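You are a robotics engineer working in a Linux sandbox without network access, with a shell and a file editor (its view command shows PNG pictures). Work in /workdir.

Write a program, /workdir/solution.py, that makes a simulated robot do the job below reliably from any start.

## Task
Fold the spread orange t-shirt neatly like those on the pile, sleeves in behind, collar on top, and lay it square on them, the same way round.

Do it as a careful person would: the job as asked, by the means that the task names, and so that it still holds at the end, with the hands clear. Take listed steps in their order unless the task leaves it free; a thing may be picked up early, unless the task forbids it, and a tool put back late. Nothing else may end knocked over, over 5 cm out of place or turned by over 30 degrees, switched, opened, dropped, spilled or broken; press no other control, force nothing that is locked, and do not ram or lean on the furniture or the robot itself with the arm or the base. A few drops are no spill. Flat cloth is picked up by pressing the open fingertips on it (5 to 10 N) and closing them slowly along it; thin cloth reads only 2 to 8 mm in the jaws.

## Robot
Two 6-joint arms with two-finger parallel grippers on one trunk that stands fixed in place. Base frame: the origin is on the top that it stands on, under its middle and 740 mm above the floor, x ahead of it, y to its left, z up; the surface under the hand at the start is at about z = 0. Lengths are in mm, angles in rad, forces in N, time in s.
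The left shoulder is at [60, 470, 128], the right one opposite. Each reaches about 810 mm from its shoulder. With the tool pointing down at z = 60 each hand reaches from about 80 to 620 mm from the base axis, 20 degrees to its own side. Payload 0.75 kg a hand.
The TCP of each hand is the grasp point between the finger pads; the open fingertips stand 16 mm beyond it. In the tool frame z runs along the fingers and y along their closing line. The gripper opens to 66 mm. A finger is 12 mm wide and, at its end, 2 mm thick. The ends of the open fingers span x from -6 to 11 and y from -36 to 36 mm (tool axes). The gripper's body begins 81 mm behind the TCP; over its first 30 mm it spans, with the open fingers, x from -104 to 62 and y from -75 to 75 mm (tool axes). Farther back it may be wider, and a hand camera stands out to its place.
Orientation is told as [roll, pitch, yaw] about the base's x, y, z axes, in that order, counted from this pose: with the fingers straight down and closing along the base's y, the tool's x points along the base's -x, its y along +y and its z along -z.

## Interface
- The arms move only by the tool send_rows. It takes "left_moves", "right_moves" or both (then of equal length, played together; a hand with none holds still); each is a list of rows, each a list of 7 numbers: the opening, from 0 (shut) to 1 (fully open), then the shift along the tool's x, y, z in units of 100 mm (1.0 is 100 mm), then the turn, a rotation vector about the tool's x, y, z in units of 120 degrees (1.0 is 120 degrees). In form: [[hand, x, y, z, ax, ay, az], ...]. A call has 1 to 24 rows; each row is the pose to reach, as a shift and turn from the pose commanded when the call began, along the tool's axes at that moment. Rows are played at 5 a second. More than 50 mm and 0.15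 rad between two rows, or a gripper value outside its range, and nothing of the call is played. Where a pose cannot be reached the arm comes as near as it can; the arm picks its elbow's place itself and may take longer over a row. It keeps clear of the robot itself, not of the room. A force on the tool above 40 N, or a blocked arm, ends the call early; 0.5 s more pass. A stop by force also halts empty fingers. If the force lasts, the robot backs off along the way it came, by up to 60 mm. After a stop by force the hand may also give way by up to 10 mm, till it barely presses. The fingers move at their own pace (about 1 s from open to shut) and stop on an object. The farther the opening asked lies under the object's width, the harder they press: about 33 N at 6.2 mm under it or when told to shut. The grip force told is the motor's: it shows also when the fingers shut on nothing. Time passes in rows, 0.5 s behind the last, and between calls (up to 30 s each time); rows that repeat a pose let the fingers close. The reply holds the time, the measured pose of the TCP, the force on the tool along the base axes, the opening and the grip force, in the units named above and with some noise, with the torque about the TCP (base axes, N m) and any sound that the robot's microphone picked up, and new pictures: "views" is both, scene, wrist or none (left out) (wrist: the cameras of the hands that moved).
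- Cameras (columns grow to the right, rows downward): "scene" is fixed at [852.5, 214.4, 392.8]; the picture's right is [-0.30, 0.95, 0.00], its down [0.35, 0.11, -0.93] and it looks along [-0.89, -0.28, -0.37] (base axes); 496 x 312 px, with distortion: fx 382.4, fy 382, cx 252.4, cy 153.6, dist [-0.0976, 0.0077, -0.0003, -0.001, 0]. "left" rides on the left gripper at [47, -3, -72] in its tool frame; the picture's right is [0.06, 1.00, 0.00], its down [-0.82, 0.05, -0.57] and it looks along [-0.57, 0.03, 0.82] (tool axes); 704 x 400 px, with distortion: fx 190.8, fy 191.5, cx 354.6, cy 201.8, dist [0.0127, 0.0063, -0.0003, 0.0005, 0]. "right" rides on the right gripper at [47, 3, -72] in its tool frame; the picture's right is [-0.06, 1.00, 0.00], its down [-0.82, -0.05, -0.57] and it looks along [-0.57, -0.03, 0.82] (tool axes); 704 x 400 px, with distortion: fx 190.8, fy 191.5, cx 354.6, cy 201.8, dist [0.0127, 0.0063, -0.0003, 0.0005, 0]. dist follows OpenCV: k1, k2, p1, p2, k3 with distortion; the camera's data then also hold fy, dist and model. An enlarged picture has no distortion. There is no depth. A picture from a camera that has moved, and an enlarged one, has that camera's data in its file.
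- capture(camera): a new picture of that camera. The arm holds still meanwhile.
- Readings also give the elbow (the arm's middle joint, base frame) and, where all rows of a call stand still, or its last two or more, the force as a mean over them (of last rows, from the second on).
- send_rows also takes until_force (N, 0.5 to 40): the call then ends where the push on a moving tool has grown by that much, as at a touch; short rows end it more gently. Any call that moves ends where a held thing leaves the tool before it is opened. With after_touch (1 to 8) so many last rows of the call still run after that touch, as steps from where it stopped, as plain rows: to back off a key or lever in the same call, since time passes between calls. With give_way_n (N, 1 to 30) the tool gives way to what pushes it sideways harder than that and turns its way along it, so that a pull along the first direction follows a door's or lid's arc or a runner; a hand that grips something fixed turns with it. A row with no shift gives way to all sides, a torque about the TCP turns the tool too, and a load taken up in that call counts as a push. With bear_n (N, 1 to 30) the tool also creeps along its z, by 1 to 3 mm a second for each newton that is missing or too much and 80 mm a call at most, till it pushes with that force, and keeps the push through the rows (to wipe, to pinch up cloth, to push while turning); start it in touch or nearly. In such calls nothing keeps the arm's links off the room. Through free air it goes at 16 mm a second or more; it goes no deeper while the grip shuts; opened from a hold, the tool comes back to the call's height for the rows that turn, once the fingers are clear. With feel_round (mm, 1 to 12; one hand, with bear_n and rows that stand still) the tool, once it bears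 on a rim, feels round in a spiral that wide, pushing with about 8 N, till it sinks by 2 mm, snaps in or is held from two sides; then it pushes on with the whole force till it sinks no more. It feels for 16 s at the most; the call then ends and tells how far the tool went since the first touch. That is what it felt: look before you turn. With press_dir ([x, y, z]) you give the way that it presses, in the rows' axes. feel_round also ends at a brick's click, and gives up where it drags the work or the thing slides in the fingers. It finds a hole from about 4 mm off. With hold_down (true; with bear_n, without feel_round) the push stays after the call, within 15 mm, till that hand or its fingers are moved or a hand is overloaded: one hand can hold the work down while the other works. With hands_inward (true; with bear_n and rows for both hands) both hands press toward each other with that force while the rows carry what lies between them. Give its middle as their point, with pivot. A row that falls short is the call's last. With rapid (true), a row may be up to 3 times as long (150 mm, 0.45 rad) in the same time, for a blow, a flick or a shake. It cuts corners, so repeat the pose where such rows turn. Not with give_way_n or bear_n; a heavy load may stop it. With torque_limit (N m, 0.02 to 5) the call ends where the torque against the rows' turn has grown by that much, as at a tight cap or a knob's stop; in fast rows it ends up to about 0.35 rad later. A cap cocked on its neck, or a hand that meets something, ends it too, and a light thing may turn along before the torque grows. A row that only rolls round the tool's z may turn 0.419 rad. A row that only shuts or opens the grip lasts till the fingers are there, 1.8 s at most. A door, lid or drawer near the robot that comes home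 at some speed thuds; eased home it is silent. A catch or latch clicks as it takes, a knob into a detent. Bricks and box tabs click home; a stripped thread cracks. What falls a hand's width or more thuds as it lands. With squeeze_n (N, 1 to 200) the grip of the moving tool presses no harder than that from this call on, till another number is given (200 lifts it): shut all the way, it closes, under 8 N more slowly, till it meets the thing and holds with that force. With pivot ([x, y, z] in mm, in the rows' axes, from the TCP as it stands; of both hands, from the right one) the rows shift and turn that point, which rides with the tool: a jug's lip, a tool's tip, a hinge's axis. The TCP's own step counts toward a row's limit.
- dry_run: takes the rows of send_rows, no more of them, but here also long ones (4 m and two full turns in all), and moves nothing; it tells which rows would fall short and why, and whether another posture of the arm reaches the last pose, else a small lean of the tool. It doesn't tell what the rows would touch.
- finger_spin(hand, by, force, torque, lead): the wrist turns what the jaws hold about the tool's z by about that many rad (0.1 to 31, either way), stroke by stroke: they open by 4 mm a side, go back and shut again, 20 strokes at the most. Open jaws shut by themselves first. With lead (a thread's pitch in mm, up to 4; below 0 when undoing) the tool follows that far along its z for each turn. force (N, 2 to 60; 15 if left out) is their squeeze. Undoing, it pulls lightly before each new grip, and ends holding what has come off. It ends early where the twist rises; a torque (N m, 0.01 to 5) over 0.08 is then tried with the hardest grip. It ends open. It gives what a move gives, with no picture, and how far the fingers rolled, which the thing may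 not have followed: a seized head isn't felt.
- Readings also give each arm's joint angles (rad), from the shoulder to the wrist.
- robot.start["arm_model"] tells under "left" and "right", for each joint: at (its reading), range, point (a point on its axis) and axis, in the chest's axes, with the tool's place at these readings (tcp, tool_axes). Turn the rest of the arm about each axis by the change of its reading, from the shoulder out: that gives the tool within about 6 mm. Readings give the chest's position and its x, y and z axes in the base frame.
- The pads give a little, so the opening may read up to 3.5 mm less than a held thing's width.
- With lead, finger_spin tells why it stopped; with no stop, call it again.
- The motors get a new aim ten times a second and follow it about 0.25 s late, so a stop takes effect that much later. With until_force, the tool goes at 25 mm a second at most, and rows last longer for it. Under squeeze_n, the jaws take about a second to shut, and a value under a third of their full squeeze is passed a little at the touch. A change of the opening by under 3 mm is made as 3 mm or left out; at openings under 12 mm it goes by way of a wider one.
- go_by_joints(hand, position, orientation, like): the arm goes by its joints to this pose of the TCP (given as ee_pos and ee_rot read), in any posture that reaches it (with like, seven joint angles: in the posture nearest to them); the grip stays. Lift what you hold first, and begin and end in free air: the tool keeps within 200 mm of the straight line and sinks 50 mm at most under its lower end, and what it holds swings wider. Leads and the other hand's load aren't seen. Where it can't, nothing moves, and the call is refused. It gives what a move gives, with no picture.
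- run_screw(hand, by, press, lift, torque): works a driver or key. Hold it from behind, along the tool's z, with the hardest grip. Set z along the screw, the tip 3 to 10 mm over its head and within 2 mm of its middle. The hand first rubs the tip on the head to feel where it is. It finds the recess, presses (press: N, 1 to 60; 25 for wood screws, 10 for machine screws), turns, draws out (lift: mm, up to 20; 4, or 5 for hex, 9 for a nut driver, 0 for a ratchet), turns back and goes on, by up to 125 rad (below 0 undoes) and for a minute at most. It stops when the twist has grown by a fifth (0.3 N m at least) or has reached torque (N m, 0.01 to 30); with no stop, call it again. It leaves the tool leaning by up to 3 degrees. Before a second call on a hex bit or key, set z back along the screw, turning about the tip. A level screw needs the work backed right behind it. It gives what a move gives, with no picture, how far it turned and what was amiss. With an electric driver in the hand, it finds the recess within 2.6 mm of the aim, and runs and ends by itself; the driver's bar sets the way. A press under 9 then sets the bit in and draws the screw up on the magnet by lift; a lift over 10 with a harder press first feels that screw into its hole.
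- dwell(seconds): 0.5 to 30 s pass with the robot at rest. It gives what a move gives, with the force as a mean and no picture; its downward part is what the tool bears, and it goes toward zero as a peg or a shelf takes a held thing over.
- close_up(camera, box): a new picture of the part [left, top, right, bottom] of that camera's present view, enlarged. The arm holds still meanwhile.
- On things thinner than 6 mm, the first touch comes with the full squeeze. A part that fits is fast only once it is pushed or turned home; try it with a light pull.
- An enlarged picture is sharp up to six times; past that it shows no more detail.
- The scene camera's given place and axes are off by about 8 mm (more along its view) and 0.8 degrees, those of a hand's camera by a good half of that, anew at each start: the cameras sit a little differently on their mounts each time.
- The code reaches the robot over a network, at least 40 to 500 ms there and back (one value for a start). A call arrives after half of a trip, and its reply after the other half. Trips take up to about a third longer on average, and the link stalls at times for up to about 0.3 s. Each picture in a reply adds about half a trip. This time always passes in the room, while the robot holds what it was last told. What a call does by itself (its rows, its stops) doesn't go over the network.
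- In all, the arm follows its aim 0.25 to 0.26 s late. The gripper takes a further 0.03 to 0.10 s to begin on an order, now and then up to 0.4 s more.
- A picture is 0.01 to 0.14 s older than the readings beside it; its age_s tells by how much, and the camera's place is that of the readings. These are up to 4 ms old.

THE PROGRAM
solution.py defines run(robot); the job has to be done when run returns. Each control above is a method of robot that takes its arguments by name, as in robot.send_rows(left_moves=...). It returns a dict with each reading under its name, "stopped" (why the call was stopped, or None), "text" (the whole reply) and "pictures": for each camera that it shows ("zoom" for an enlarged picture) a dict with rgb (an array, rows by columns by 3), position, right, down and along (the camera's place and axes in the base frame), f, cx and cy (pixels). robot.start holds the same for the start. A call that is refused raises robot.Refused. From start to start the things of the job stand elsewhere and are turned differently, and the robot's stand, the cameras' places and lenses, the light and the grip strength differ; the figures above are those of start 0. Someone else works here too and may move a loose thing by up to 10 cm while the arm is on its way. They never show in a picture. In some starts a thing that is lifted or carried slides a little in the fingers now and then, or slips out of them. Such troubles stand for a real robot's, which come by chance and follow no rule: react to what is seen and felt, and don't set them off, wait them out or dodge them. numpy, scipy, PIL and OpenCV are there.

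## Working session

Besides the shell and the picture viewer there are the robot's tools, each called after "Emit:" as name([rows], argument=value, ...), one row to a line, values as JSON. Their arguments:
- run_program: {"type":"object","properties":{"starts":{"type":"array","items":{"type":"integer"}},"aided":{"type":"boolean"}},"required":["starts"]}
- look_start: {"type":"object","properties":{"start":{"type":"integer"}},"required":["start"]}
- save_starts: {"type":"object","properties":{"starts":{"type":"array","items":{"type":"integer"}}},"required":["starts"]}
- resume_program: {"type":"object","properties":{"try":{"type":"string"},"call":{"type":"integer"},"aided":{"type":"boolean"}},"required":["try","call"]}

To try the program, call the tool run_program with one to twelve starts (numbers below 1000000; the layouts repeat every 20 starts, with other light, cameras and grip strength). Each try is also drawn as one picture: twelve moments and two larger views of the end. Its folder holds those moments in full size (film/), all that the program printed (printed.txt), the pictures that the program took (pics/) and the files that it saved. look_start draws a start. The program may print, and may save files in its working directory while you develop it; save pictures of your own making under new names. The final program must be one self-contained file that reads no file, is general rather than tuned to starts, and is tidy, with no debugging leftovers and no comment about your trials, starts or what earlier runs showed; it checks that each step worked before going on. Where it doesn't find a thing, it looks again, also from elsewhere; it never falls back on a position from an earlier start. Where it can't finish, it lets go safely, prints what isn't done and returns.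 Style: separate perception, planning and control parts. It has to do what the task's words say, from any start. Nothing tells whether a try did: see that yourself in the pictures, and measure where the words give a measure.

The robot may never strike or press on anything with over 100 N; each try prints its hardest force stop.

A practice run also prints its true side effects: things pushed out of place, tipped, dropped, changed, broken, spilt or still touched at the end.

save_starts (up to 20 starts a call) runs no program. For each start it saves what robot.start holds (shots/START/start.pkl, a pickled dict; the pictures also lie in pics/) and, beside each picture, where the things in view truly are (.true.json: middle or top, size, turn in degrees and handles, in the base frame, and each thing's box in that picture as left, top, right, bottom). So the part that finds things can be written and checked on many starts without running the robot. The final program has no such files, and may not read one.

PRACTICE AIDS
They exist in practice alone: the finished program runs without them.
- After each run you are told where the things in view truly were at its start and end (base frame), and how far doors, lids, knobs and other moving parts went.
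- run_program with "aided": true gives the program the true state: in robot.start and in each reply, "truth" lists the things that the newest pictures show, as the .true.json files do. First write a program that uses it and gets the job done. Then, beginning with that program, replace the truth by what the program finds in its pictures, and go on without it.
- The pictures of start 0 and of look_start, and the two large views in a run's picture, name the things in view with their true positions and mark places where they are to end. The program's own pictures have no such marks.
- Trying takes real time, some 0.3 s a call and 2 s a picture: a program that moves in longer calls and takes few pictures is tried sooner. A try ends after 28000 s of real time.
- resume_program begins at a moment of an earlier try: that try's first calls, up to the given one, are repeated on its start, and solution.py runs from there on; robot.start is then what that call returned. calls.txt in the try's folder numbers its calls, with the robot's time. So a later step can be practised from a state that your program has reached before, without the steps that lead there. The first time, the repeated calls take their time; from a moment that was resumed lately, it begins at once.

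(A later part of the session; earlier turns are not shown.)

```bash
cd /workdir; sed -n 420,983p dev/main.py
```

```text
        depth = cell * cv2.distanceTransform(region, cv2.DIST_L2, 3)
        return (depth > 15) & (depth < 32)

    inside = np.max([fill(garment.border, cell) for garment in garments], axis=0)
    votes = []
    for view in views:
        place, seen, hidden = view.camera()[0], view.map_at(0, cell), inside.copy()
        for garment in garments:
            enlarged = place[2] / max(place[2] - 2 * garment.shape.height, 20)
            hidden |= fill(place[:2] + (garment.border - place[:2]) * enlarged, cell)
        votes += [*seen[band(inside)], *-seen[band(1 - hidden)]]
    return votes.count(-1) <= 15 + 0.15 * np.count_nonzero(votes)


# ======================================================================== planning

# Where the shirt has to lie for both hands to reach its sides, and then its two ends.
ACROSS_AT, ACROSS = np.array([320.0, 60.0]), -np.pi / 2
LENGTHWISE_AT, LENGTHWISE = np.array([328.0, 4.0]), np.pi

HOVER = 70.0         # height from which the fingers come down
PILE_GAP = 62.0      # room for a finger between the packet and the pile
ROUNDING = 10.0      # how far a pile's top stands above its rounded outline
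OVERLAP = 0.0        # how far past the hem the collar is carried, as it springs back
DRAW_SLACK = 24.0    # how far a pinched side gives before the packet follows
DRAW_SKEW = 10.0     # how far drawing shifts the packet's upper half on the lower
BALANCE = 11.0       # how far the packet's weight lies from its middle toward the fold

# A pinch: its opening, its force on the table, the least gap that shows it has the cloth,
# and the opening that lets go.
Pinch = namedtuple("Pinch", "opening force least_gap release")
SIDE_PINCH = Pinch(43, 5, 0.9, 32)
SHOULDER_PINCH = Pinch(54, 8, 1.5, 32)
PACKET_PINCH = Pinch(55, 8, 4.6, 26)

# A fold: its pinch, the tools' least pitch, their lean at its start and end, the height of the arc
# against its half width, the height at its end, the dip after that, and how far the hands pull apart.
Fold = namedtuple("Fold", "pinch pitch leans arch height dip spread")
SIDE_FOLD = Fold(SIDE_PINCH, 0.0, (0.0, 0.95), 0.7, 22, 0, 0)
HALF_FOLD = Fold(SHOULDER_PINCH, 0.5, (-0.1, 0.7), 0.6, 28, 6, 3)

# A slide: the fingers' opening and force, how near its goal the cloth has to get, and choices of
# where to press, best first, in shares of its length and width. Far apart, hands raise no rucks.
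Slide = namedtuple("Slide", "opening force within within_angle contacts")
SPREAD_SLIDE = Slide(66, 3, 32, 0.16, [{"left": (0.12, 0.21), "right": (share, -0.39)}
                                       for share in (0.7, 0.66, 0.62, 0.55, 0.45, 0.3)])
STRIP_SLIDE = Slide(53, 4, 20, 0.08, [{"left": (0.22, -0.27), "right": (share, 0.27)} for share in (0.78, 0.68)])
PACKET_SLIDES = {hand: Slide(66, 6, 20, 0.12, [{hand: (0.48, 0.0)}]) for hand in SIDE}


class Carry(namedtuple("Carry", "touch shut path leave")):
    """One hand's poses: coming down open, having shut, carrying the cloth, and leaving it."""

    def poses(self):
        return [self.touch.shifted(HOVER * UP), self.touch.shifted(-15 * UP), *self.path, *self.leave]


def least_tilt(arm, plan, start=0.0):
    """The smallest tilt with which the arm reaches every pose that plan(tilt) lists."""
    for tilt in np.arange(start, 0.95, 0.05):
        if all(arm.reaches(pose) for pose in plan(tilt)):
            return tilt
    raise OutOfReach("the cloth is out of the arms' reach")


def view_pose(arm, target, yaw, distance, pitch, lean=(0.0, 0.0)):
    """A pose from which the hand camera sees a point of the table above its fingers."""
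    outward = (target - arm.shoulder[:2]) / np.linalg.norm(target - arm.shoulder[:2])

    def plan(tilt):
        axes = tool_axes(yaw, pitch, lean + tilt * outward)
        return [Pose(at_height(target) + axes @ [0.14 * distance - 47, 0, 88 - distance], axes)]
    return plan(least_tilt(arm, plan))[0]


def overview(arms, target, turn=0.0):
    """Poses from which both hands look at a place from opposite sides."""
    return {hand: view_pose(arms[hand], target + [0, 70 * side], (turn - 1.5) * side, 430, 0.3)
            for hand, side in SIDE.items()}


def survey_poses(arms, centre):
    """Views of the spread shirt from postures that differ in every joint."""
    stations = [((-120, 160), 0.9, 260, 0.1, 0.0), ((0, 150), 0.0, 400, 0.1, 0.0),
                ((-60, 110), 1.5, 330, 0.3, 0.45), ((170, 140), 2.1, 260, 0.1, 0.0),
                ((-80, 120), 1.5, 280, 0.35, -0.45), ((0, 50), 1.5, 430, 0.3, 0.0)]
    return [{hand: view_pose(arms[hand], centre + [x, y * side], -yaw * side, distance, pitch, (lean, 0))
             for hand, side in SIDE.items()} for (x, y), yaw, distance, pitch, lean in stations]


def pile_poses(arms, hand, target):
    """Two views of the pile by the hand that reaches it, the other hand out of the way."""
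    rest = {other: Pose(np.array([300.0, 250.0 * side, 200.0]), tool_axes(-side))
            for other, side in SIDE.items() if other != hand}
    side = SIDE[hand]
    return [{hand: view_pose(arms[hand], target + [15, 0], 0.0, 480, 0.15), **rest},
            {hand: view_pose(arms[hand], target - [0, 10 * side], -1.5 * side, 420, -0.15, (0.1, 0))}]


def across_place(shirt, pile):
    """Where to lay the shirt across the table so that its hem keeps off the pile."""
    clear = pile.centre[1] + (pile.shape.width + shirt.shape.length) / 2 + 25
    return ACROSS_AT + [0, np.clip(clear - ACROSS_AT[1], 0, 90)]


def plan_slide(arms, garment, slide, centre, angle):
    """Fingertip paths for the first choice of contacts in reach, and the frame they lead to."""
    turn = np.clip(wrap(angle - garment.frame.angle), -1.8, 1.8)
    size = np.array([garment.shape.length, garment.shape.width])
    for shares in slide.contacts:
        contacts = {hand: size * share for hand, share in shares.items()}
        with suppress(OutOfReach):
            return (slide_paths(arms, garment, contacts, centre - garment.centre, turn),
                    Frame.placing(garment.shape.middle, centre, garment.frame.angle + turn))
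    raise OutOfReach("the shirt lies out of the arms' reach")


def slide_paths(arms, garment, contacts, shift, turn):
    """The fingertips keep the cloth taut between them, and go a little too far as they trail."""
    between = np.mean(list(contacts.values()), axis=0)
    shift = shift * (1 + 10 / (np.linalg.norm(shift) + 10))

    def pose(hand, share, pitch):
        frame = Frame.placing(garment.shape.middle, garment.centre + share * shift,
                              garment.frame.angle + share * turn)
        taut = contacts[hand] + 0.03 * min(1, 6 * share) * (contacts[hand] - between)
        return Pose(at_height(frame.world(taut)), tool_axes((share - 0.5) * turn - SIDE[hand] * np.pi / 4, pitch))

    count = max(4, *(pose(hand, 0, 0).rows_to(pose(hand, 1, 0), 26) for hand in contacts))

    def path(hand, pitch):
        return [pose(hand, share, pitch) for share in np.linspace(0, 1, count + 1)]

    pitch = max(least_tilt(arms[hand], lambda p: [q.shifted(z * UP) for q in path(hand, p) for z in (-15, HOVER)])
                for hand in contacts)
    return {hand: path(hand, pitch) for hand in contacts}


def plan_fold(arms, grips, out, fold):
    """Turn a flap over against the direction `out`. grips: hand -> (point held, its travel)."""
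    def carry(hand, first_pitch, last_pitch):
        point, travel = grips[hand]
        apart = np.array([-out[1], out[0]]) * np.sign(out[0]) * SIDE[hand]
        # Much pitch would stretch the wrist at the top of the arc; less lean also avoids the trunk.
        middle_pitch = min((first_pitch + last_pitch) / 2, 0.55)
        leans = fold.leans[0], fold.leans[1] - max(0, last_pitch - 0.6)

        def pose(share):
            xy = point - out * travel * (1 - np.cos(np.pi * share)) / 2 + apart * fold.spread * min(1, 4 * share)
            z = fold.arch * travel / 2 * np.sin(np.pi * share) + fold.height * share
            pitch = np.interp(share, [0, 0.55, 1], [first_pitch, middle_pitch, last_pitch])
            lean = np.interp(share, [0, 0.85], leans)
            return Pose(at_height(xy, z), tool_axes(heading(-apart), pitch, out * lean))

        # The opened fingers stroke on, which lays the flap's end flat.
        stroke = [pose(1).shifted(at_height(-30 * out, -fold.dip) * share) for share in (0.25, 0.5, 0.75, 1, 1)]
        return Carry(pose(0).shifted(at_height(out * fold.pinch.opening / 2)), pose(0),
                     [pose(share) for share in np.linspace(0, 1, 16)[1:]],
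                     stroke + [stroke[-1].shifted(up * UP) for up in (25, 60)])

    first = max(least_tilt(arms[hand], lambda p: carry(hand, p, p).poses()[:3], fold.pitch) for hand in grips)
    last = max(least_tilt(arms[hand], lambda p: carry(hand, first, p).poses()[8:], fold.pitch) for hand in grips)
    return {hand: carry(hand, first, last) for hand in grips}


def side_grips(shirt, side, width):
    """Grips on what still lies open of a side: the sleeve's end and the hem's corner."""
    upper = shirt.contour[shirt.contour[:, 0] < shirt.shape.middle[0]]
    sleeve_u, sleeve_v = upper[np.argmax(side * upper[:, 1])] * [1, side]
    hem_u = shirt.shape.top + shirt.shape.length - 35
    held = {"left": (sleeve_u + 8, sleeve_v - 48, 11), "right": (hem_u, shirt.side_at(hem_u, side) - 33, 1)}
    return {hand: (shirt.frame.world((u, side * v)), 2 * (v - ease) - width)
            for hand, (u, v, ease) in held.items() if 2 * (v - ease) - width > 20}


def plan_side_fold(arms, shirt, side, width):
    grips = side_grips(shirt, side, width)
    return plan_fold(arms, grips, side * shirt.frame.v, SIDE_FOLD) if grips else {}


def plan_half_fold(arms, strip, pile):
    """Both hands take the shoulders by their edge and lay them over the hem."""
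    depth = 48
    u = strip.shape.top + depth
    travel = strip.shape.length + OVERLAP - 2 * depth
    grips = {hand: (strip.frame.world((u, -side * (strip.side_at(u + 20, -side) - 22))), travel)
             for hand, side in SIDE.items()}
    return plan_fold(arms, grips, -strip.frame.u - open_side(pile) * DRAW_SKEW / travel, HALF_FOLD)


def open_side(pile):
    """The direction from the pile to its long side that faces the middle of the table."""
    return pile.frame.v * np.sign(pile.frame.v @ (LENGTHWISE_AT - pile.centre))


def alongside(packet, pile):
    """Where the packet lies ready to be drawn onto the pile."""
    return pile.centre + open_side(pile) * ((pile.shape.width + packet.shape.width) / 2 + PILE_GAP)


def plan_draw(arms, hand, packet, pile, pinch):
    """Pinch the packet's side, draw it over the pile with the far side trailing, and lay it down.

    It is lifted so high that its corners clear the pile, yet not so steeply that it opens.
    """
    back, reach = open_side(pile), pinch.opening / 2
    inset = packet.shape.width / 2 + 21 - pinch.opening
    start = packet.centre + BALANCE * packet.frame.u - inset * packet.frame.v * np.sign(packet.frame.v @ back)
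    end = pile.centre + BALANCE * pile.frame.u - (inset + DRAW_SLACK) * back
    way = (start - end) @ back
    top = pile.shape.height + ROUNDING
    ground = top if (start - pile.centre) @ back < pile.shape.width / 2 else 0.0
    high, low = top + min(78, 20 + 0.4 * way), top + 16
    lifted, over = start - min(35, way / 3) * back, end + min(55, way / 3) * back
    yaw, askew = heading(back) + SIDE[hand] * np.pi / 2, wrap(packet.frame.angle - pile.frame.angle)

    def carry(pitch):
        def pose(xy, z, lean, turn=0.0):
            return Pose(at_height(xy, z), tool_axes(yaw + turn, pitch, lean * back))

        # Leant, the outer finger comes down lower than the inner one and gets under all layers.
        touch = pose(start - back * reach * np.cos(0.3), ground + reach * np.sin(0.3) - 4, 0.3, askew)
        stages = [pose(start, ground, 0.45, askew), pose(start, (ground + high) / 2, 0.3, askew / 2),
                  pose(lifted, high, 0.15), pose(over, high, 0.15),
                  pose((over + end) / 2, (high + low) / 2, 0.3), pose(end, low, 0.7)]
        path = [a.toward(b, (k + 1) / count)
                for a, b, count in zip(stages, stages[1:], (3, 3, 8, 5, 5)) for k in range(count)]
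        leave = [path[-1].shifted(at_height(-away * back, up)) for away, up in ((15, 5), (32, 12), (50, 25), (60, 60))]
        return Carry(touch, stages[0], path, leave)

    return {hand: carry(least_tilt(arms[hand], lambda p: carry(p).poses()))}


# ========================================================================= control

class Hands:
    """Moves the fingertips to true poses, allowing for the arms' errors and friction."""

    FRICTION_LAG = np.array([0.001, 0.011, 0.010, 0.005, 0.005, 0.0035])

    def __init__(self, robot):
        self.robot, self.reply = robot, robot.start
        chest = np.array(robot.start["chest position"])
        self.arms = {hand: Arm(robot.start["arm_model"][hand], chest) for hand in SIDE}
        self.command = {hand: self.reading(hand) for hand in SIDE}
        self.joints = {hand: self.arms[hand].inverse(self.command[hand]) for hand in SIDE}
        self.lag = {hand: np.zeros(6) for hand in SIDE}
        self.opening = {hand: self.gap(hand) for hand in SIDE}
        self.has_pressed = dict.fromkeys(SIDE, False)

    def reading(self, hand):
        axes = Rotation.from_euler("xyz", self.reply[hand + "_ee_rot"]).as_matrix() @ FINGERS_DOWN
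        return Pose(self.reply[hand + "_ee_pos"] + TCP_TO_TIP * axes[:, 2], axes)

    def gap(self, hand):
        return self.reply[hand + "_finger_gap"]

    def holds(self, hand):
        return self.gap(hand) > 0.9

    def pose(self, hand):
        """The true pose that the hand was last sent to."""
        return self.arms[hand].forward(self.joints[hand] + self.arms[hand].errors[:6])

    def place_on(self, paths):
        """The step of these paths that the hands are nearest to."""
        away = [[np.linalg.norm(pose.tip - self.pose(hand).tip) for pose in path] for hand, path in paths.items()]
        return int(np.sum(away, axis=0).argmin())

    def _command_for(self, hand, pose):
        arm = self.arms[hand]
        joints = arm.inverse(pose) - arm.errors[:6]
        self.lag[hand] = np.clip(self.lag[hand] + (joints - self.joints[hand]) / 2,
                                 -self.FRICTION_LAG, self.FRICTION_LAG)
        self.joints[hand] = joints
        return arm.forward(joints + self.lag[hand])

    def follow(self, paths, openings=repeat(None), press=None, pictures=False):
        """Go through equally long lists of poses, with an opening for each step if given."""
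        rows, last = [], self.command
        for opening, *poses in zip(openings, *paths.values()):
            step = {hand: self._command_for(hand, pose) for hand, pose in zip(paths, poses)}
            if opening is not None:
                self.opening.update(dict.fromkeys(paths, opening))
            count = max(last[hand].rows_to(step[hand], 47) for hand in paths)
            rows += [{hand: (last[hand].toward(step[hand], (i + 1) / count), self.opening[hand]) for hand in paths}
                     for i in range(count)]
            last = step
        for first in range(0, len(rows), 24):
            options = {"views": "wrist"} if pictures and first + 24 >= len(rows) else {}
            if press:
                down = np.mean([-self.command[hand].axes[2] for hand in paths], axis=0)
                options.update(bear_n=press, press_dir=down.tolist())
            self._send(rows[first:first + 24], options)
        for hand in paths:
            if not press:
                self._track_command(hand)
            self.has_pressed[hand] = bool(press)

    def _send(self, rows, options):
        for hand in rows[0]:
            begin = self.command[hand]
            options[hand + "_moves"] = [
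                np.r_[np.clip(opening / FULL_OPENING, 0, 1),
                      (begin.axes.T @ (pose.tip - TCP_TO_TIP * pose.axes[:, 2] - begin.tip) + TCP_TO_TIP * UP) / 100,
                      turn_between(begin.axes, pose.axes) / np.radians(120)].tolist()
                for pose, opening in (row[hand] for row in rows)]
        self.reply = self.robot.send_rows(**options)
        cut_short = self.reply["stopped"] or "out of reach" in self.reply["text"]
        for hand, (pose, _) in rows[-1].items():
            self.command[hand] = self.reading(hand) if cut_short else pose
            if cut_short:
                self.joints[hand] = self.arms[hand].inverse(self.command[hand])
        if cut_short:
            raise CutShort(f"a move was cut short ({self.reply['stopped'] or 'out of reach'})")

    def _track_command(self, hand):
        """Rows count from the robot's own command, which drifts, and sinks when it presses."""
        seen, meant = self.reading(hand), self.arms[hand].forward(self.joints[hand])
        trust = np.array([0.25, 0.25, 1.0 if self.has_pressed[hand] else 0.25])
        tip, axes = self.command[hand]
        self.command[hand] = Pose(tip + trust * (seen.tip - meant.tip),
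                                  axes @ turn_by(0.25 * turn_between(meant.axes, seen.axes)))

    def move(self, goals, opening=None, step=38, pictures=False):
        starts = {hand: self.pose(hand) for hand in goals}
        count = max(starts[hand].rows_to(goals[hand], step) for hand in goals)
        shares = [(k + 1) / count for k in range(count)] + [1] * pictures
        self.follow({hand: [starts[hand].toward(goals[hand], s) for s in shares] for hand in goals},
                    repeat(opening), pictures=pictures)

    def look(self, goals, opening=3.0):
        self.move(goals, opening, pictures=True)
        return [View(self.arms[hand], self.reading(hand), self.reply["pictures"][hand], self.gap(hand) < 10)
                for hand in goals]

    def rise(self, which, by=60.0):
        self.move({hand: self.pose(hand).shifted(by * UP) for hand in which})

    def let_go(self):
        """Open the hands that are low over the table and lift them clear."""
        low = [hand for hand in SIDE if self.pose(hand).tip[2] < 160]
        if low:
            self.follow({hand: [self.pose(hand)] * 4 for hand in low}, repeat(45))
            self.rise(low, 70)


class Job:
    """The steps of the job, each of them checked by a new look."""

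    def __init__(self, robot):
        self.hands = Hands(robot)
        self.arms = self.hands.arms
        self.shirt = self.pile = None

    @property
    def pile_hand(self):
        return "left" if self.pile.centre[1] > 0 else "right"

    def on_cloth(self, pose):
        """The pose raised by the shirt's thickness under a fingertip."""
        return pose.shifted(min(0.3 * self.shirt.shape.height, 5.0) * UP)

    # ---- looking

    def survey(self):
        """Find the spread shirt and use it to calibrate the arms and their cameras."""
        guess = spread_shape(HALF_SHIRT)
        for target in ([350, 60], [330, 150], [330, -60]):
            views = self.hands.look(overview(self.arms, np.array(target, float)))
            frame, score = search(views, guess)
            if score < 0.3:
                continue
            for poses in survey_poses(self.arms, frame.world(guess.middle)):
                views += self.hands.look(poses)
            frame, _ = search(views, guess)
            shape, frame, agreement = calibrate(views, list(self.arms.values()), frame)
            if np.sort(agreement)[1] > 0.6:
                self.shirt = Garment(shape, frame, contour_of(views, shape, frame))
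                return
        raise Trouble("the spread shirt was not found")

    def find_pile(self):
        half, _, width, length, _ = self.shirt.shape
        guess = Shape(half, (-1, 1), 0.55 * width, length / 2, 35.0)
        views = []
        for x, y in ((430, 320), (250, 250), (450, 430)):
            views += self.hands.look({hand: view_pose(self.arms[hand], (x, y * side), 0.0, 450, 0.2)
                                      for hand, side in SIDE.items()})
            frame, score = search(views, guess, other=self.shirt)
            if score > 0.6:
                self.pile = Garment(guess, frame, guess.outline())
                self.pile = measure_either_way(views + self.close_views(self.pile.centre), guess, frame, (20, 5, 1.5))
                return
        raise Trouble("the pile was not found")

    def close_views(self, target):
        return [self.hands.look(poses)[0] for poses in pile_poses(self.arms, self.pile_hand, target)]

    def look_at_pile(self):
        for _ in attempts("the pile was lost from sight"):
            views, before = self.close_views(self.pile.centre), self.pile
            frame, score = search(views, before.shape, before.frame, self.shirt)
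            self.pile = measure(views, before.shape, frame, (0, 0, 0))
            if score > 0.6 and np.linalg.norm(self.pile.centre - before.centre) < 25:
                return

    def look_at_shirt(self, *expected):
        """Measure the shirt anew, as that pair of shape and frame which fits it best."""
        expected = expected or [self.shirt[:2]]
        shape, frame = expected[0]
        for attempt in attempts("the shirt was lost from sight"):
            aim = frame.world(shape.middle)
            if shape.is_packet:
                views = self.close_views(aim + [10 * attempt, 0])
            else:
                views = self.hands.look(overview(self.arms, aim, 0.15 * attempt))
            shape, frame, score = max(((shape, *search(views, shape, frame, self.pile)) for shape, frame in expected),
                                      key=lambda found: found[2])
            if score > 0.3 and np.linalg.norm(frame.world(shape.middle) - aim) < 50:
                self.shirt = measure(views, shape, frame, (15, 15, 0) if shape.folded else (0, 0, 0))
                return

    def check_outline(self, failure):
        if self.shirt.misfit() > 45:
            raise Trouble(failure)

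    # ---- handling

    def come_down(self, poses, opening):
        """Set the open fingertips on the shirt, unless something has been moved meanwhile."""
        above = {hand: pose.shifted(HOVER * UP) for hand, pose in poses.items()}
        before = self.shirt, self.pile
        if not still_there(self.hands.look(above, opening), before):
            self.look_at_shirt()
            self.look_at_pile()
            if not all(now.lies_at(was.centre, was.frame.angle, 8, 0.05)
                       for now, was in zip((self.shirt, self.pile), before)):
                return False
            self.hands.move(above, opening)
        self.hands.move({hand: self.on_cloth(pose) for hand, pose in poses.items()}, step=18)
        return True

    def slide(self, slide, centre, angle):
        """Press on the shirt, slide it toward this place and angle, and see where it got to."""
        paths, frame = plan_slide(self.arms, self.shirt, slide, centre, angle)
        if self.come_down({hand: path[0] for hand, path in paths.items()}, slide.opening):
            with suppress(CutShort):
                self.hands.follow({hand: [self.on_cloth(pose) for pose in path[:1] * 3 + path]
                                   for hand, path in paths.items()}, press=slide.force)
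            self.hands.rise(paths)
        self.look_at_shirt((self.shirt.shape, frame), (self.shirt.shape, self.shirt.frame))

    def line_up(self, slide, centre, angle, plan):
        """Slide the shirt until it lies near this place and angle with plan(shirt) in reach; return that."""
        for _ in attempts("the shirt does not slide into place", 5):
            if self.shirt.lies_at(centre, angle, slide.within, slide.within_angle):
                with suppress(OutOfReach):
                    return plan(self.shirt)
            self.slide(slide, centre, angle)
            self.check_outline("the shirt has rucked up")

    def pinch(self, carries, pinch):
        """Press on the cloth and shut the fingers along it; tell whether every hand has it."""
        if not self.come_down({hand: carry.touch for hand, carry in carries.items()}, pinch.opening):
            return False
        shares = np.r_[np.zeros(5), np.linspace(0, 1, 7), 1]
        self.hands.follow({hand: [self.on_cloth(carry.touch.toward(carry.shut, share)) for share in shares]
                           for hand, carry in carries.items()}, pinch.opening * (1 - shares), press=pinch.force)
        if all(self.hands.gap(hand) > pinch.least_gap for hand in carries):
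            return True
        self.hands.let_go()
        return False

    def carry(self, carries, pinch):
        """Pick the cloth up and carry it along its path; take it back if it slips or the way is blocked."""
        if not (carries and self.pinch(carries, pinch)):
            return
        paths = {hand: carry.path for hand, carry in carries.items()}
        if self.advance(paths, 5) and self.advance(paths):
            self.hands.follow({hand: carry.path[-1:] * 5 + carry.leave for hand, carry in carries.items()},
                              repeat(pinch.release))
            return
        if any(self.hands.holds(hand) for hand in paths):
            self.hands.follow({hand: path[self.hands.place_on(paths)::-1] for hand, path in paths.items()})
        self.hands.let_go()

    def advance(self, paths, end=None):
        """Go on along the paths if the cloth is still held, once more after a stop; tell if that worked."""
        for _ in range(2):
            if all(self.hands.holds(hand) for hand in paths):
                with suppress(CutShort):
                    self.hands.follow({hand: path[self.hands.place_on(paths):end] for hand, path in paths.items()})
                    return True
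        return False

    # ---- steps

    def fold_side(self, side):
        width, spread = self.pile.shape.width, self.shirt.shape
        for _ in attempts("a side does not stay folded in"):
            self.carry(self.line_up(SPREAD_SLIDE, across_place(self.shirt, self.pile), ACROSS,
                                    lambda shirt: plan_side_fold(self.arms, shirt, side, width)), SIDE_FOLD.pinch)
            self.look_at_shirt((spread.side_in(side, width), self.shirt.frame), (spread, self.shirt.frame))
            if side in self.shirt.shape.folded and not side_grips(self.shirt, side, width):
                break
        self.check_outline("a side is folded askew")

    def fold_sides(self):
        for side in (-1, 1):
            self.fold_side(side)

    def fold_in_half(self):
        for _ in attempts("the shirt does not stay folded in half"):
            self.carry(self.line_up(STRIP_SLIDE, LENGTHWISE_AT, LENGTHWISE,
                                    lambda shirt: plan_half_fold(self.arms, shirt, self.pile)), HALF_FOLD.pinch)
            strip, frame, _ = self.shirt
            turned = Frame(frame.world((strip.top + strip.length, 0)), frame.angle + np.pi)
            self.look_at_shirt((strip.halved(), turned), (strip, frame))
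            if self.shirt.shape.is_packet:
                break
        self.check_outline("the halves lie askew")

    def draw(self, pinch, from_table):
        def plan(shirt):
            return plan_draw(self.arms, self.pile_hand, shirt, self.pile, pinch)

        if from_table:
            self.look_at_pile()
            self.line_up(PACKET_SLIDES[self.pile_hand], alongside(self.shirt, self.pile), self.pile.frame.angle, plan)
        self.carry(plan(self.shirt), pinch)

    def lay_on_pile(self):
        packet = self.shirt.shape
        stacked = packet._replace(height=packet.height + self.pile.shape.height)
        tries = attempts("the folded shirt does not get onto the pile", 5)
        while (short := (self.shirt.centre - self.pile.centre) @ open_side(self.pile)) > 22:
            # A shallow pinch leaves the packet smoothest, a deeper one is surer to take all layers.
            opening = min(PACKET_PINCH.opening + 7 * next(tries), FULL_OPENING)
            self.draw(PACKET_PINCH._replace(opening=opening), from_table=short > packet.width - 30)
            self.look_at_shirt((stacked, self.pile.frame), (packet, self.shirt.frame))
        if not self.shirt.lies_at(self.pile.centre, self.pile.frame.angle, 25, 0.17):
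            raise Trouble("the folded shirt does not lie square on the pile")
        self.check_outline("the folded shirt has come open on the pile")


STEPS = [(Job.survey, "finding the shirt"),
         (Job.find_pile, "finding the pile"),
         (Job.fold_sides, "folding the sides and sleeves in"),
         (Job.fold_in_half, "folding the collar half on top"),
         (Job.lay_on_pile, "laying it square on the pile")]


def run(robot):
    job = Job(robot)
    for done, (step, _) in enumerate(STEPS):
        try:
            step(job)
        except (Trouble, robot.Refused) as trouble:
            with suppress(Trouble, robot.Refused):
                job.hands.let_go()
            print(f"Stopped: {trouble}. Not done: {', '.join(name for _, name in STEPS[done:])}.")
            return
    print("The shirt lies folded on the pile.")
```

```bash
cd /workdir; cat dev/hook.py; cat dev/build.sh; cat dev/x3.py; cat dev/res.py; cat dev/last.py dev/sum.py; ls; ls tries | tail -20
```

```text
# ---------------------------------------------------------------- development hook
import pickle, time, traceback
_LAY = [[608.0, 232.0], [574.0, 309.0], [594.0, 286.0], [577.0, 278.0], [605.0, 296.0], [577.0, 314.0], [623.0, 219.0], [542.0, 348.0], [611.0, 294.0], [539.0, 306.0], [581.0, 251.0], [572.0, 276.0], [605.0, 271.0], [551.0, 292.0], [615.0, 300.0], [564.0, 347.0], [584.0, 272.0], [609.0, 259.0], [609.0, 306.0], [578.0, 331.0]]
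_STEPS = ["survey", "find_pile", "turn_across", "fold_near_side", "fold_far_side", "turn_lengthwise", "fold_in_half", "bring_alongside", "lay_on_pile"]
Job.fold_near_side = lambda s: s.fold_side(-1); Job.fold_far_side = lambda s: s.fold_side(1); _NOW = [None]
Job.turn_across = lambda s: s.line_up(SPREAD_SLIDE, across_place(s.shirt, s.pile), ACROSS, id)
Job.turn_lengthwise = lambda s: s.line_up(STRIP_SLIDE, LENGTHWISE_AT, LENGTHWISE, id)
Job.bring_alongside = lambda s: s.line_up(PACKET_SLIDES[s.pile_hand], alongside(s.shirt, s.pile), s.pile.frame.angle, id)
_LOG = []; _TR = {}; _DUMP = []; _SC = {}
def _p(*a): _LOG.append(' '.join(str(np.round(x, 1).tolist()) if isinstance(x, (np.ndarray, float, np.floating)) else str(x) for x in a))
def _note(r):
    for t in r.get('truth') or []:
        if t['name'] == 'orange t-shirt': _TR['shirt'] = t
        elif 'folded' in t['name'] and t['centre'][2] > 20: _TR['pile'] = t
def _desc(g): return f"c {np.round(g.centre,1)} neck {np.round(g.frame.origin,1)} a {np.degrees(wrap(g.frame.angle)):.1f} WLH {np.round(g.shape[2:],1)} misfit {g.misfit():.1f} ext {np.round(g.contour.min(0))} {np.round(g.contour.max(0))}"
def _truth():
    t = _TR.get('shirt', {})
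    _p('   TRUTH', {k: np.round(v).astype(int).tolist() for k, v in t.items() if k in ('corners', 'own_corners', 'neck', 'top_z')}, 'pile', _TR.get('pile', {}).get('centre'), _TR.get('pile', {}).get('yaw'))
def _wrapm(cls, name, after):
    f = getattr(cls, name)
    def g(self, *a, **k):
        try: return f(self, *a, **k)
        finally: after(self, *a, **k)
    setattr(cls, name, g)
def _sent(H, rows, o):
    r = H.reply; _note(r)
    for h in rows[0]:
        m = H.arms[h].forward(H.joints[h]); s = H.reading(h)
        _p(f"  {r['t']:.1f}", h[0], len(rows), 'P' if 'bear_n' in o else '-', H.pose(h).tip, 'err', s.tip - m.tip, 'F', r[h + '_force'], 'gap', r[h + '_finger_gap'], r['stopped'] or '')
    for l in r['text'].split('\n'):
        if not l.startswith(('t:', 'left_', 'right_', 'chest', 'left joints', 'right joints', 'truth')): _p('   >>', l[:300])
    if CFG.get('film') and min(H.pose(h).tip[2] for h in rows[0]) < 150:
        _zoom(H.robot, np.mean([H.pose(h).tip[:2] for h in rows[0]], 0) + CFG.get('off', 0), CFG['film'])
        t = _TR['shirt']; c = np.array(t['centre']); _p('   REL neck', np.array(t['neck']) - c, 'hem', np.array(t['own_corners'])[:2] - c, 'c', c, t['top_z'])
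        if CFG.get('wrist'): H.robot.capture(camera=CFG['wrist'])
_wrapm(Hands, '_send', _sent)
def _wrapf(name, show):
    f = globals()[name]
    def g(*a, **k):
        t = time.process_time(); r = f(*a, **k); _p(name, show(r), 'cpu', time.process_time() - t); return r
    globals()[name] = g
_wrapf('search', lambda r: f"{np.round(r[0].origin)} {r[0].angle:.2f} score {r[1]:.2f}")
_wrapf('measure', _desc)
_wrapf('still_there', str)
_wrapf('calibrate', lambda r: f"{np.round(r[0].half).astype(int).tolist()} {np.round(r[1].origin,1)} {np.degrees(r[1].angle):.1f} agree {np.round(r[2],2).tolist()}")
def _zoom(robot, c, r=200):
    p = _SC; R = np.array([p['right'], p['down'], p['along']]); q = (np.array([[c[0] + x, c[1] + y, z] for x in (-r, r) for y in (-r, r) for z in (0, 70)]) - p['position']) @ R.T
    uv = q[:, :2] / q[:, 2:] * p['f'] + [p['cx'], p['cy']]; a = np.clip(uv.min(0), 0, [470, 290]); b = np.clip(uv.max(0), a + 20, [495, 311])
    _note(robot.close_up(camera='scene', box=[int(a[0]), int(a[1]), int(b[0]), int(b[1])]))
def _gauge(job):
    H = job.hands; arm = job.arms['right']; c = job.pile.centre; out = {}
    v = View(arm, H.reading('right'), H.reply['pictures']['right'], True); M = turn_by(arm.errors[9:]) @ v.mount.axes
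    for name, right, down, off, tilt in (('near', (0, 1, 0), (1, 0, 0), (-110, 0), 0.), ('far', (0, 1, 0), (1, 0, 0), (65, 0), 0.), ('left', (-1, 0, 0), (0, 1, 0), (0, 95), .1), ('right', (-1, 0, 0), (0, 1, 0), (0, -95), .1)):
        A = turn_by(.0175 * UP) @ np.array([right, down, (0, 0, -1)], float).T @ turn_by([-.65, 0, 0]); T = A @ M.T
        pose = Pose(at_height(c + off, 280) - T @ (v.mount.tip + arm.errors[6:9]), T)
        if not arm.reaches(pose): _p('gauge unreachable', name, arm.inverse(pose)); continue
        H.move({'right': pose}, 3); r = H.robot.close_up(camera='right', box=[160, 10, 550, 390]); pic = r['pictures']['zoom']
        place, axes = View(arm, H.reading('right'), pic, True).camera()
        for t in r['truth']:
            k = 'shirt' if t['name'] == 'orange t-shirt' else 'pile' if t['centre'][2] > 20 else None
            if not k: continue
            row = t['box'][1 if name in ('near', 'right') else 3]; ray = axes @ [0, (row - pic['cy']) / pic['f'], 1]
            P = place + ray * (50 - place[2]) / ray[2]; out[name, k] = Frame(_TR['pile']['centre'][:2], .0175).local(P[:2])[0 if name in ('near', 'far') else 1]
    _p('GAUGE', *[f"{n} {out.get((n, 'shirt'), 0):.0f}/{out.get((n, 'pile'), 0):.0f}" for n in ('near', 'far', 'right', 'left')], f"L {out['far', 'shirt'] - out['near', 'shirt']:.0f} W {out['left', 'shirt'] - out['right', 'shirt']:.0f}")
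def _state(job): return dict(err={h: a.errors.tolist() for h, a in job.arms.items()}, **{k: g and (g.shape.half.tolist(), *g.shape[1:2], *map(float, g.shape[2:]), g.frame.origin.tolist(), float(g.frame.angle)) for k, g in (('shirt', job.shirt), ('pile', job.pile))})
def run(robot):
    try:
        if 'STATE' in CFG: robot.start.setdefault('arm_model', CFG['AM'])
        _note(robot.start)
        _SC.update(robot.start.get('pictures', {}).get('scene') or robot.capture(camera='scene')['pictures']['scene'])
        if 'STATE' not in CFG: pickle.dump({**{k: v for k, v in robot.start.items() if k != 'pictures'}, 'pictures': {c: {k: v for k, v in p.items() if k != 'rgb'} for c, p in robot.start['pictures'].items()}}, open('start.pkl', 'wb'))
        job = Job(robot)
        if 'STATE' in CFG:
            s = CFG['STATE']
            for h in SIDE: job.arms[h].errors = np.array(s['err'][h])
            for k in ('shirt', 'pile'):
                sh = Shape(np.array(s[k][0]), *s[k][1:5]); setattr(job, k, Garment(sh, Frame(*s[k][5:]), sh.outline()))
            job.look_at_shirt()
        if 'VAR' in CFG:
            CFG['SET'] = min(CFG['VAR'], key=lambda v: np.linalg.norm(v[0] - _SC['position']))[1]
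        for name, kw in CFG.get('SET', {}).items():
            _p('SET', name, kw); o = globals()[name]
            globals()[name] = {**o, **kw} if isinstance(o, dict) else o._replace(**kw) if hasattr(o, '_replace') else kw
        if 'pre' in CFG: CFG['pre'](job)
        for step in _STEPS[CFG.get('first', 0):CFG.get('last')]:
            _p('==', step); _NOW[0] = step; getattr(job, step)()
            if CFG.get('zoom', 1) and step not in _STEPS[:3]: _zoom(robot, (job.pile if step == _STEPS[-1] else job.shirt).centre, 200 if job.shirt.shape.length > 300 else 125)
            _truth(); _DUMP.append((step, job.hands.reply['t'], _state(job), dict(_TR)))
        if CFG.get('gauge'): _gauge(job)
    except Exception:
        _p(traceback.format_exc()); print(traceback.format_exc()[-200:])
    finally:
        open('log.txt', 'w').write('\n'.join(_LOG) + '\n'); pickle.dump(_DUMP, open('dump.pkl', 'wb'))
(cat dev/main.py dev/hook.py; echo "CFG=dict($1)") > solution.py; python3 -c "import ast;ast.parse(open('solution.py').read())"

def _side(job):
    H=job.hands; c=job.pile.centre
    H.move({'right':Pose(at_height(c+[0,235],150),tool_axes(-1.57))},3)
    H.move({'right':Pose(at_height(c+[0,265],50),tool_axes(-1.57))},3)
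    _note(H.robot.close_up(camera='right',box=[215,0,495,150])); _truth()
    H.move({'right':Pose(at_height(c+[0,235],150),tool_axes(-1.57))},3)
def _pat(job):
    H=job.hands; P=job.pile
    _side(job)
    for u,v,yaw in ((25,-45,-.8),(70,-40,0),(70,40,0),(-55,-45,0)):
        xy=P.centre+u*P.frame.u+v*P.frame.v; p=Pose(at_height(xy,50),tool_axes(yaw))
        H.move({'right':p.shifted(65*UP)},45); H.move({'right':p},step=18); H.rise(['right'],65)
        _note(H.robot.capture(camera='right')); _p('PAT',u,v,_TR['shirt']['top_z'],_TR['shirt']['centre'])
    _side(job)
import sys,pickle,ast
# res.py run first_step "cfg" [extra.py]
sys.path.insert(0,'dev'); d='runs/'+sys.argv[1]; first=int(sys.argv[2])
STEPS = ["survey", "find_pile", "turn_across", "fold_near_side", "fold_far_side", "turn_lengthwise", "fold_in_half", "bring_alongside", "lay_on_pile"]
D=[x for x in pickle.load(open(d+'/dump.pkl','rb')) if x[0]==STEPS[first-1]][0]
calls=[l.split() for l in open(d+'/calls.txt')]
call=[c[0] for c in calls if abs(float(c[1])-D[1])<0.06 and c[3]=='send_rows'][0]
AM=pickle.load(open('shots/0/start.pkl','rb'))['arm_model']
try: AM=pickle.load(open(d+'/start.pkl','rb'))['arm_model']
except Exception: pass
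import json; AM=json.loads(json.dumps(AM,default=lambda a:a.tolist()))
src=open('dev/main.py').read()+''.join(open(f).read() for f in sys.argv[4:])+open('dev/hook.py').read()+f"CFG=dict(first={first},STATE={D[2]!r},AM={AM!r},{sys.argv[3]})\n"
ast.parse(src); open('solution.py','w').write(src); print('call',call)
import sys,glob,re,pickle,numpy as np,os
n=int(sys.argv[1]) if len(sys.argv)>1 else 1
for d in sorted(glob.glob('/workdir/runs/*'))[-n:]:
    L=open(d+'/log.txt').read(); P=L[L.rfind('== lay_on'):]
    g=re.findall(r' (?:1[0-9] P|5 -|19 -) .*gap (\d\.\d) ',P)
    o=f"{d[14:]} {' '.join(re.findall(r'SET (.*)',L))} gaps {g}"
    D=pickle.load(open(d+'/dump.pkl','rb'))
    if D and D[-1][0]=='lay_on_pile':
        tr=D[-1][3]; s=tr['shirt']; c=np.array(s['centre'])[:2]; nk=np.array(s['neck'])[:2]-c; h=np.array(s['own_corners'])[:2,:2]-c; C=np.array(s['corners'])[:,:2]-tr['pile']['centre'][:2]
        q=lambda a,b:C[np.argmax(C@[a,b])]; I=lambda v:' '.join(str(int(round(x))) for x in np.ravel(v))
        o+=f"\n    c {I(c-tr['pile']['centre'][:2])} pile {I(tr['pile']['centre'][:2])} neck {I(nk)} hem {I(h)} | near {I(q(-1,-1))}, {I(q(-1,1))} far {I(q(1,-1))}, {I(q(1,1))} z{s['top_z']:.0f}"
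        o+=' '+' '.join(re.findall('GAUGE(.*)',L))
    else: o+='\n    '+L.strip().split('\n')[-1][-80:]
    print(o)
import sys,glob,re,pickle,numpy as np
for d in sorted(glob.glob('/workdir/runs/'+sys.argv[1]+'*'),key=lambda d:int(d.split('start')[1])):
    L=open(d+'/log.txt').read(); out=[d.split('start')[1].rjust(4)]
    for part in L.split('== ')[1:]:
        name=part.split()[0]
        if name in('survey',): continue
        m=re.findall(r'measure c (\[.*?\]).* a (\S+) WLH \[(.*?)\] misfit (\S+)',part); tz=re.findall(r"top_z': (\d+)",part)
        gaps=re.findall(r' 1[0-9] P .*gap (\d\.\d) ',part)
        if name=='find_pile': m=m[:1]
        s=''.join(w[0] for w in name.split('_'))+':'
        if m:
            W=np.round([float(x) for x in m[-1][2].split()]).astype(int)
            s+={'turn_across':'','fold_near_side':f'{W[0]}','fold_far_side':f'{W[0]}','turn_lengthwise':''}.get(name,'x'.join(map(str,W)))+f' m{float(m[-1][3]):.0f}'+('*'*(len(m)-1))
        if tz and name!='find_pile': s+=f' z{tz[-1]}'
        if gaps: s+=' g'+','.join(gaps)
        if 'False' in part: s+=' MOVED'
        out.append(s)
    if 'Traceback' in L: out.append(L.strip().split('\n')[-1][-60:])
    print('|'.join(out))
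dev
pics
runs
shots
solution.py
start0ls: cannot access 'tries': No such file or directory
```

```bash
cd /workdir; cp dev/main.py solution.py; cp dev/main.py dev/main_044.py; python3 -m pyflakes solution.py 2>&1 | head
```

```text
python3.13: No module named pyflakes
```

Emit:
run_program(starts=[200,201,202,203,204,205,206,207,208,209,210,211])

```text
start 200: the program ran to its end; ended at 183 s after 59 calls; force stops 0; side effects: none; picture: runs/044_start200/film.png
truly, at the start (base frame, mm): orange t-shirt middle [374.0, 69.0, 2.0], its own corners (two of the hem, then the upper outer ends) [[608.0, 232.0, 2.0], [603.0, -101.0, 2.0], [255.0, -181.0, 3.0], [263.0, 323.0, 3.0]], the middle of its top edge [171.0, 72.0, 2.0], 100% lying open; folded orange t-shirt middle [437.0, -347.0, 31.0], turned 91.0 degrees; folded orange t-shirt middle [439.0, -350.0, 10.0], turned 89.0 degrees
truly, at the end (base frame, mm): orange t-shirt middle [444.0, -350.0, 56.0], its own corners (two of the hem, then the upper outer ends) [[348.0, -387.0, 46.0], [332.0, -309.0, 51.0], [439.0, -378.0, 52.0], [428.0, -305.0, 52.0]], the middle of its top edge [346.0, -355.0, 58.0], 25% lying open; folded orange t-shirt middle [437.0, -347.0, 31.0], turned 91.0 degrees; folded orange t-shirt middle [439.0, -350.0, 10.0], turned 89.0 degrees
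The shirt lies folded on the pile.

start 201: the program ran to its end; ended at 174 s after 60 calls; force stops 0; side effects: none; picture: runs/044_start201/film.png
truly, at the start (base frame, mm): orange t-shirt middle [364.0, 116.0, 2.0], its own corners (two of the hem, then the upper outer ends) [[574.0, 309.0, 2.0], [613.0, -22.0, 2.0], [280.0, -147.0, 3.0], [220.0, 354.0, 3.0]], the middle of its top edge [163.0, 93.0, 2.0], 100% lying open; folded orange t-shirt middle [437.0, -297.0, 31.0], turned 91.0 degrees; folded orange t-shirt middle [439.0, -300.0, 10.0], turned 89.0 degrees
truly, at the end (base frame, mm): orange t-shirt middle [447.0, -301.0, 55.0], its own corners (two of the hem, then the upper outer ends) [[344.0, -344.0, 53.0], [345.0, -278.0, 52.0], [423.0, -338.0, 59.0], [451.0, -279.0, 47.0]], the middle of its top edge [344.0, -308.0, 55.0], 26% lying open; folded orange t-shirt middle [437.0, -298.0, 31.0], turned 91.0 degrees
The shirt lies folded on the pile.

start 202: the program ran to its end; ended at 200 s after 59 calls; force stops 0; side effects: none; picture: runs/044_start202/film.png
truly, at the start (base frame, mm): orange t-shirt middle [356.0, 129.0, 2.0], its own corners (two of the hem, then the upper outer ends) [[594.0, 286.0, 2.0], [580.0, -47.0, 2.0], [231.0, -118.0, 3.0], [252.0, 386.0, 3.0]], the middle of its top edge [153.0, 138.0, 2.0], 100% lying open; folded orange t-shirt middle [437.0, -297.0, 31.0], turned 91.0 degrees; folded orange t-shirt middle [439.0, -300.0, 10.0], turned 89.0 degrees
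truly, at the end (base frame, mm): orange t-shirt middle [447.0, -298.0, 55.0], its own corners (two of the hem, then the upper outer ends) [[344.0, -341.0, 52.0], [341.0, -251.0, 57.0], [428.0, -313.0, 51.0], [446.0, -285.0, 46.0]], the middle of its top edge [348.0, -304.0, 58.0], 27% lying open; folded orange t-shirt middle [437.0, -301.0, 31.0], turned 91.0 degrees; folded orange t-shirt middle [439.0, -301.0, 10.0], turned 89.0 degrees
The shirt lies folded on the pile.

start 203: the program ran to its end; ended at 173 s after 59 calls; force stops 0; side effects: none; picture: runs/044_start203/film.png
truly, at the start (base frame, mm): orange t-shirt middle [341.0, 117.0, 2.0], its own corners (two of the hem, then the upper outer ends) [[577.0, 278.0, 2.0], [568.0, -55.0, 2.0], [219.0, -132.0, 3.0], [233.0, 372.0, 3.0]], the middle of its top edge [138.0, 122.0, 2.0], 100% lying open; folded orange t-shirt middle [437.0, -297.0, 31.0], turned 91.0 degrees; folded orange t-shirt middle [439.0, -300.0, 10.0], turned 89.0 degrees
truly, at the end (base frame, mm): orange t-shirt middle [448.0, -299.0, 55.0], its own corners (two of the hem, then the upper outer ends) [[345.0, -334.0, 57.0], [342.0, -255.0, 51.0], [433.0, -330.0, 58.0], [477.0, -310.0, 46.0]], the middle of its top edge [347.0, -297.0, 57.0], 26% lying open; folded orange t-shirt middle [437.0, -299.0, 31.0], turned 91.0 degrees; folded orange t-shirt middle [439.0, -300.0, 10.0], turned 89.0 degrees
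The shirt lies folded on the pile.

start 204: the program ran to its end; ended at 174 s after 59 calls; force stops 0; side effects: none; picture: runs/044_start204/film.png
truly, at the start (base frame, mm): orange t-shirt middle [351.0, 167.0, 2.0], its own corners (two of the hem, then the upper outer ends) [[605.0, 296.0, 2.0], [554.0, -33.0, 2.0], [198.0, -65.0, 3.0], [277.0, 434.0, 3.0]], the middle of its top edge [151.0, 198.0, 2.0], 100% lying open; folded orange t-shirt middle [437.0, -297.0, 31.0], turned 91.0 degrees; folded orange t-shirt middle [439.0, -300.0, 10.0], turned 89.0 degrees
truly, at the end (base frame, mm): orange t-shirt middle [445.0, -296.0, 55.0], its own corners (two of the hem, then the upper outer ends) [[347.0, -341.0, 43.0], [335.0, -258.0, 58.0], [438.0, -323.0, 52.0], [450.0, -288.0, 46.0]], the middle of its top edge [346.0, -307.0, 56.0], 27% lying open; folded orange t-shirt middle [437.0, -299.0, 31.0], turned 91.0 degrees; folded orange t-shirt middle [439.0, -300.0, 10.0], turned 89.0 degrees
The shirt lies folded on the pile.

start 205: the program ran to its end; ended at 177 s after 60 calls; force stops 0; side effects: none; picture: runs/044_start205/film.png
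truly, at the start (base frame, mm): orange t-shirt middle [352.0, 139.0, 2.0], its own corners (two of the hem, then the upper outer ends) [[577.0, 314.0, 2.0], [590.0, -18.0, 2.0], [247.0, -118.0, 3.0], [227.0, 386.0, 3.0]], the middle of its top edge [149.0, 131.0, 2.0], 100% lying open; folded orange t-shirt middle [437.0, -297.0, 31.0], turned 91.0 degrees; folded orange t-shirt middle [439.0, -300.0, 10.0], turned 89.0 degrees
truly, at the end (base frame, mm): orange t-shirt middle [443.0, -300.0, 55.0], its own corners (two of the hem, then the upper outer ends) [[354.0, -349.0, 43.0], [331.0, -262.0, 53.0], [430.0, -332.0, 52.0], [437.0, -273.0, 46.0]], the middle of its top edge [343.0, -314.0, 54.0], 28% lying open; folded orange t-shirt middle [437.0, -297.0, 31.0], turned 91.0 degrees; folded orange t-shirt middle [439.0, -300.0, 10.0], turned 89.0 degrees
The shirt lies folded on the pile.

start 206: the program ran to its end; ended at 172 s after 58 calls; force stops 0; side effects: none; picture: runs/044_start206/film.png
truly, at the start (base frame, mm): orange t-shirt middle [390.0, 55.0, 2.0], its own corners (two of the hem, then the upper outer ends) [[623.0, 219.0, 2.0], [619.0, -114.0, 2.0], [272.0, -196.0, 3.0], [278.0, 309.0, 3.0]], the middle of its top edge [187.0, 58.0, 2.0], 100% lying open; folded orange t-shirt middle [437.0, -347.0, 31.0], turned 91.0 degrees; folded orange t-shirt middle [439.0, -350.0, 10.0], turned 89.0 degrees
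truly, at the end (base frame, mm): orange t-shirt middle [448.0, -346.0, 55.0], its own corners (two of the hem, then the upper outer ends) [[348.0, -384.0, 52.0], [337.0, -299.0, 54.0], [436.0, -369.0, 52.0], [443.0, -339.0, 46.0]], the middle of its top edge [351.0, -354.0, 55.0], 27% lying open; folded orange t-shirt middle [437.0, -348.0, 31.0], turned 91.0 degrees; folded orange t-shirt middle [439.0, -350.0, 10.0], turned 89.0 degrees
The shirt lies folded on the pile.

start 207: the program ran to its end; ended at 169 s after 60 calls; force stops 0; side effects: none; picture: runs/044_start207/film.png
truly, at the start (base frame, mm): orange t-shirt middle [333.0, 154.0, 2.0], its own corners (two of the hem, then the upper outer ends) [[542.0, 348.0, 2.0], [583.0, 17.0, 2.0], [250.0, -110.0, 3.0], [188.0, 391.0, 3.0]], the middle of its top edge [132.0, 130.0, 2.0], 100% lying open; folded orange t-shirt middle [437.0, -297.0, 31.0], turned 91.0 degrees; folded orange t-shirt middle [439.0, -300.0, 10.0], turned 89.0 degrees
truly, at the end (base frame, mm): orange t-shirt middle [447.0, -300.0, 55.0], its own corners (two of the hem, then the upper outer ends) [[348.0, -329.0, 55.0], [341.0, -262.0, 51.0], [432.0, -327.0, 58.0], [441.0, -274.0, 46.0]], the middle of its top edge [343.0, -309.0, 54.0], 27% lying open; folded orange t-shirt middle [437.0, -299.0, 31.0], turned 91.0 degrees; folded orange t-shirt middle [439.0, -300.0, 10.0], turned 89.0 degrees
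The shirt lies folded on the pile.

start 208: the program ran to its end; ended at 193 s after 60 calls; force stops 0; side effects: none; picture: runs/044_start208/film.png
truly, at the start (base frame, mm): orange t-shirt middle [385.0, 120.0, 2.0], its own corners (two of the hem, then the upper outer ends) [[611.0, 294.0, 2.0], [622.0, -39.0, 2.0], [278.0, -136.0, 3.0], [262.0, 368.0, 3.0]], the middle of its top edge [182.0, 113.0, 2.0], 100% lying open; folded orange t-shirt middle [437.0, -297.0, 31.0], turned 91.0 degrees; folded orange t-shirt middle [439.0, -300.0, 10.0], turned 89.0 degrees
truly, at the end (base frame, mm): orange t-shirt middle [449.0, -294.0, 56.0], its own corners (two of the hem, then the upper outer ends) [[351.0, -350.0, 49.0], [339.0, -270.0, 59.0], [434.0, -318.0, 50.0], [450.0, -264.0, 47.0]], the middle of its top edge [349.0, -304.0, 59.0], 26% lying open; folded orange t-shirt middle [437.0, -297.0, 31.0], turned 91.0 degrees; folded orange t-shirt middle [439.0, -300.0, 10.0], turned 89.0 degrees
The shirt lies folded on the pile.

start 209: the program ran to its end; ended at 189 s after 60 calls; force stops 0; side effects: none; picture: runs/044_start209/film.png
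truly, at the start (base frame, mm): orange t-shirt middle [331.0, 111.0, 2.0], its own corners (two of the hem, then the upper outer ends) [[539.0, 306.0, 2.0], [582.0, -24.0, 2.0], [250.0, -154.0, 3.0], [185.0, 347.0, 3.0]], the middle of its top edge [130.0, 85.0, 2.0], 100% lying open; folded orange t-shirt middle [437.0, -297.0, 31.0], turned 91.0 degrees; folded orange t-shirt middle [439.0, -300.0, 10.0], turned 89.0 degrees
truly, at the end (base frame, mm): orange t-shirt middle [447.0, -297.0, 55.0], its own corners (two of the hem, then the upper outer ends) [[347.0, -343.0, 52.0], [344.0, -271.0, 54.0], [435.0, -336.0, 54.0], [436.0, -265.0, 49.0]], the middle of its top edge [344.0, -303.0, 56.0], 27% lying open; folded orange t-shirt middle [437.0, -299.0, 31.0], turned 91.0 degrees; folded orange t-shirt middle [439.0, -300.0, 10.0], turned 89.0 degrees
The shirt lies folded on the pile.

start 210: the program ran to its end; ended at 180 s after 59 calls; force stops 0; side effects: none; picture: runs/044_start210/film.png
truly, at the start (base frame, mm): orange t-shirt middle [332.0, 112.0, 2.0], its own corners (two of the hem, then the upper outer ends) [[581.0, 251.0, 2.0], [543.0, -80.0, 2.0], [189.0, -126.0, 3.0], [246.0, 375.0, 3.0]], the middle of its top edge [130.0, 135.0, 2.0], 100% lying open; folded orange t-shirt middle [437.0, -297.0, 31.0], turned 91.0 degrees; folded orange t-shirt middle [439.0, -300.0, 10.0], turned 89.0 degrees
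truly, at the end (base frame, mm): orange t-shirt middle [451.0, -297.0, 56.0], its own corners (two of the hem, then the upper outer ends) [[343.0, -320.0, 52.0], [340.0, -258.0, 55.0], [442.0, -325.0, 58.0], [454.0, -276.0, 46.0]], the middle of its top edge [352.0, -306.0, 63.0], 26% lying open; folded orange t-shirt middle [437.0, -297.0, 31.0], turned 91.0 degrees
The shirt lies folded on the pile.

start 211: the program ran to its end; ended at 175 s after 60 calls; force stops 0; side effects: none; picture: runs/044_start211/film.png
truly, at the start (base frame, mm): orange t-shirt middle [345.0, 103.0, 2.0], its own corners (two of the hem, then the upper outer ends) [[572.0, 276.0, 2.0], [581.0, -57.0, 2.0], [237.0, -153.0, 3.0], [223.0, 352.0, 3.0]], the middle of its top edge [142.0, 97.0, 2.0], 100% lying open; folded orange t-shirt middle [437.0, -297.0, 31.0], turned 91.0 degrees; folded orange t-shirt middle [439.0, -300.0, 10.0], turned 89.0 degrees
truly, at the end (base frame, mm): orange t-shirt middle [446.0, -295.0, 55.0], its own corners (two of the hem, then the upper outer ends) [[348.0, -330.0, 52.0], [342.0, -263.0, 54.0], [437.0, -318.0, 53.0], [422.0, -245.0, 51.0]], the middle of its top edge [345.0, -303.0, 55.0], 26% lying open; folded orange t-shirt middle [437.0, -298.0, 31.0], turned 91.0 degrees; folded orange t-shirt middle [439.0, -300.0, 10.0], turned 89.0 degrees
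The shirt lies folded on the pile.
```

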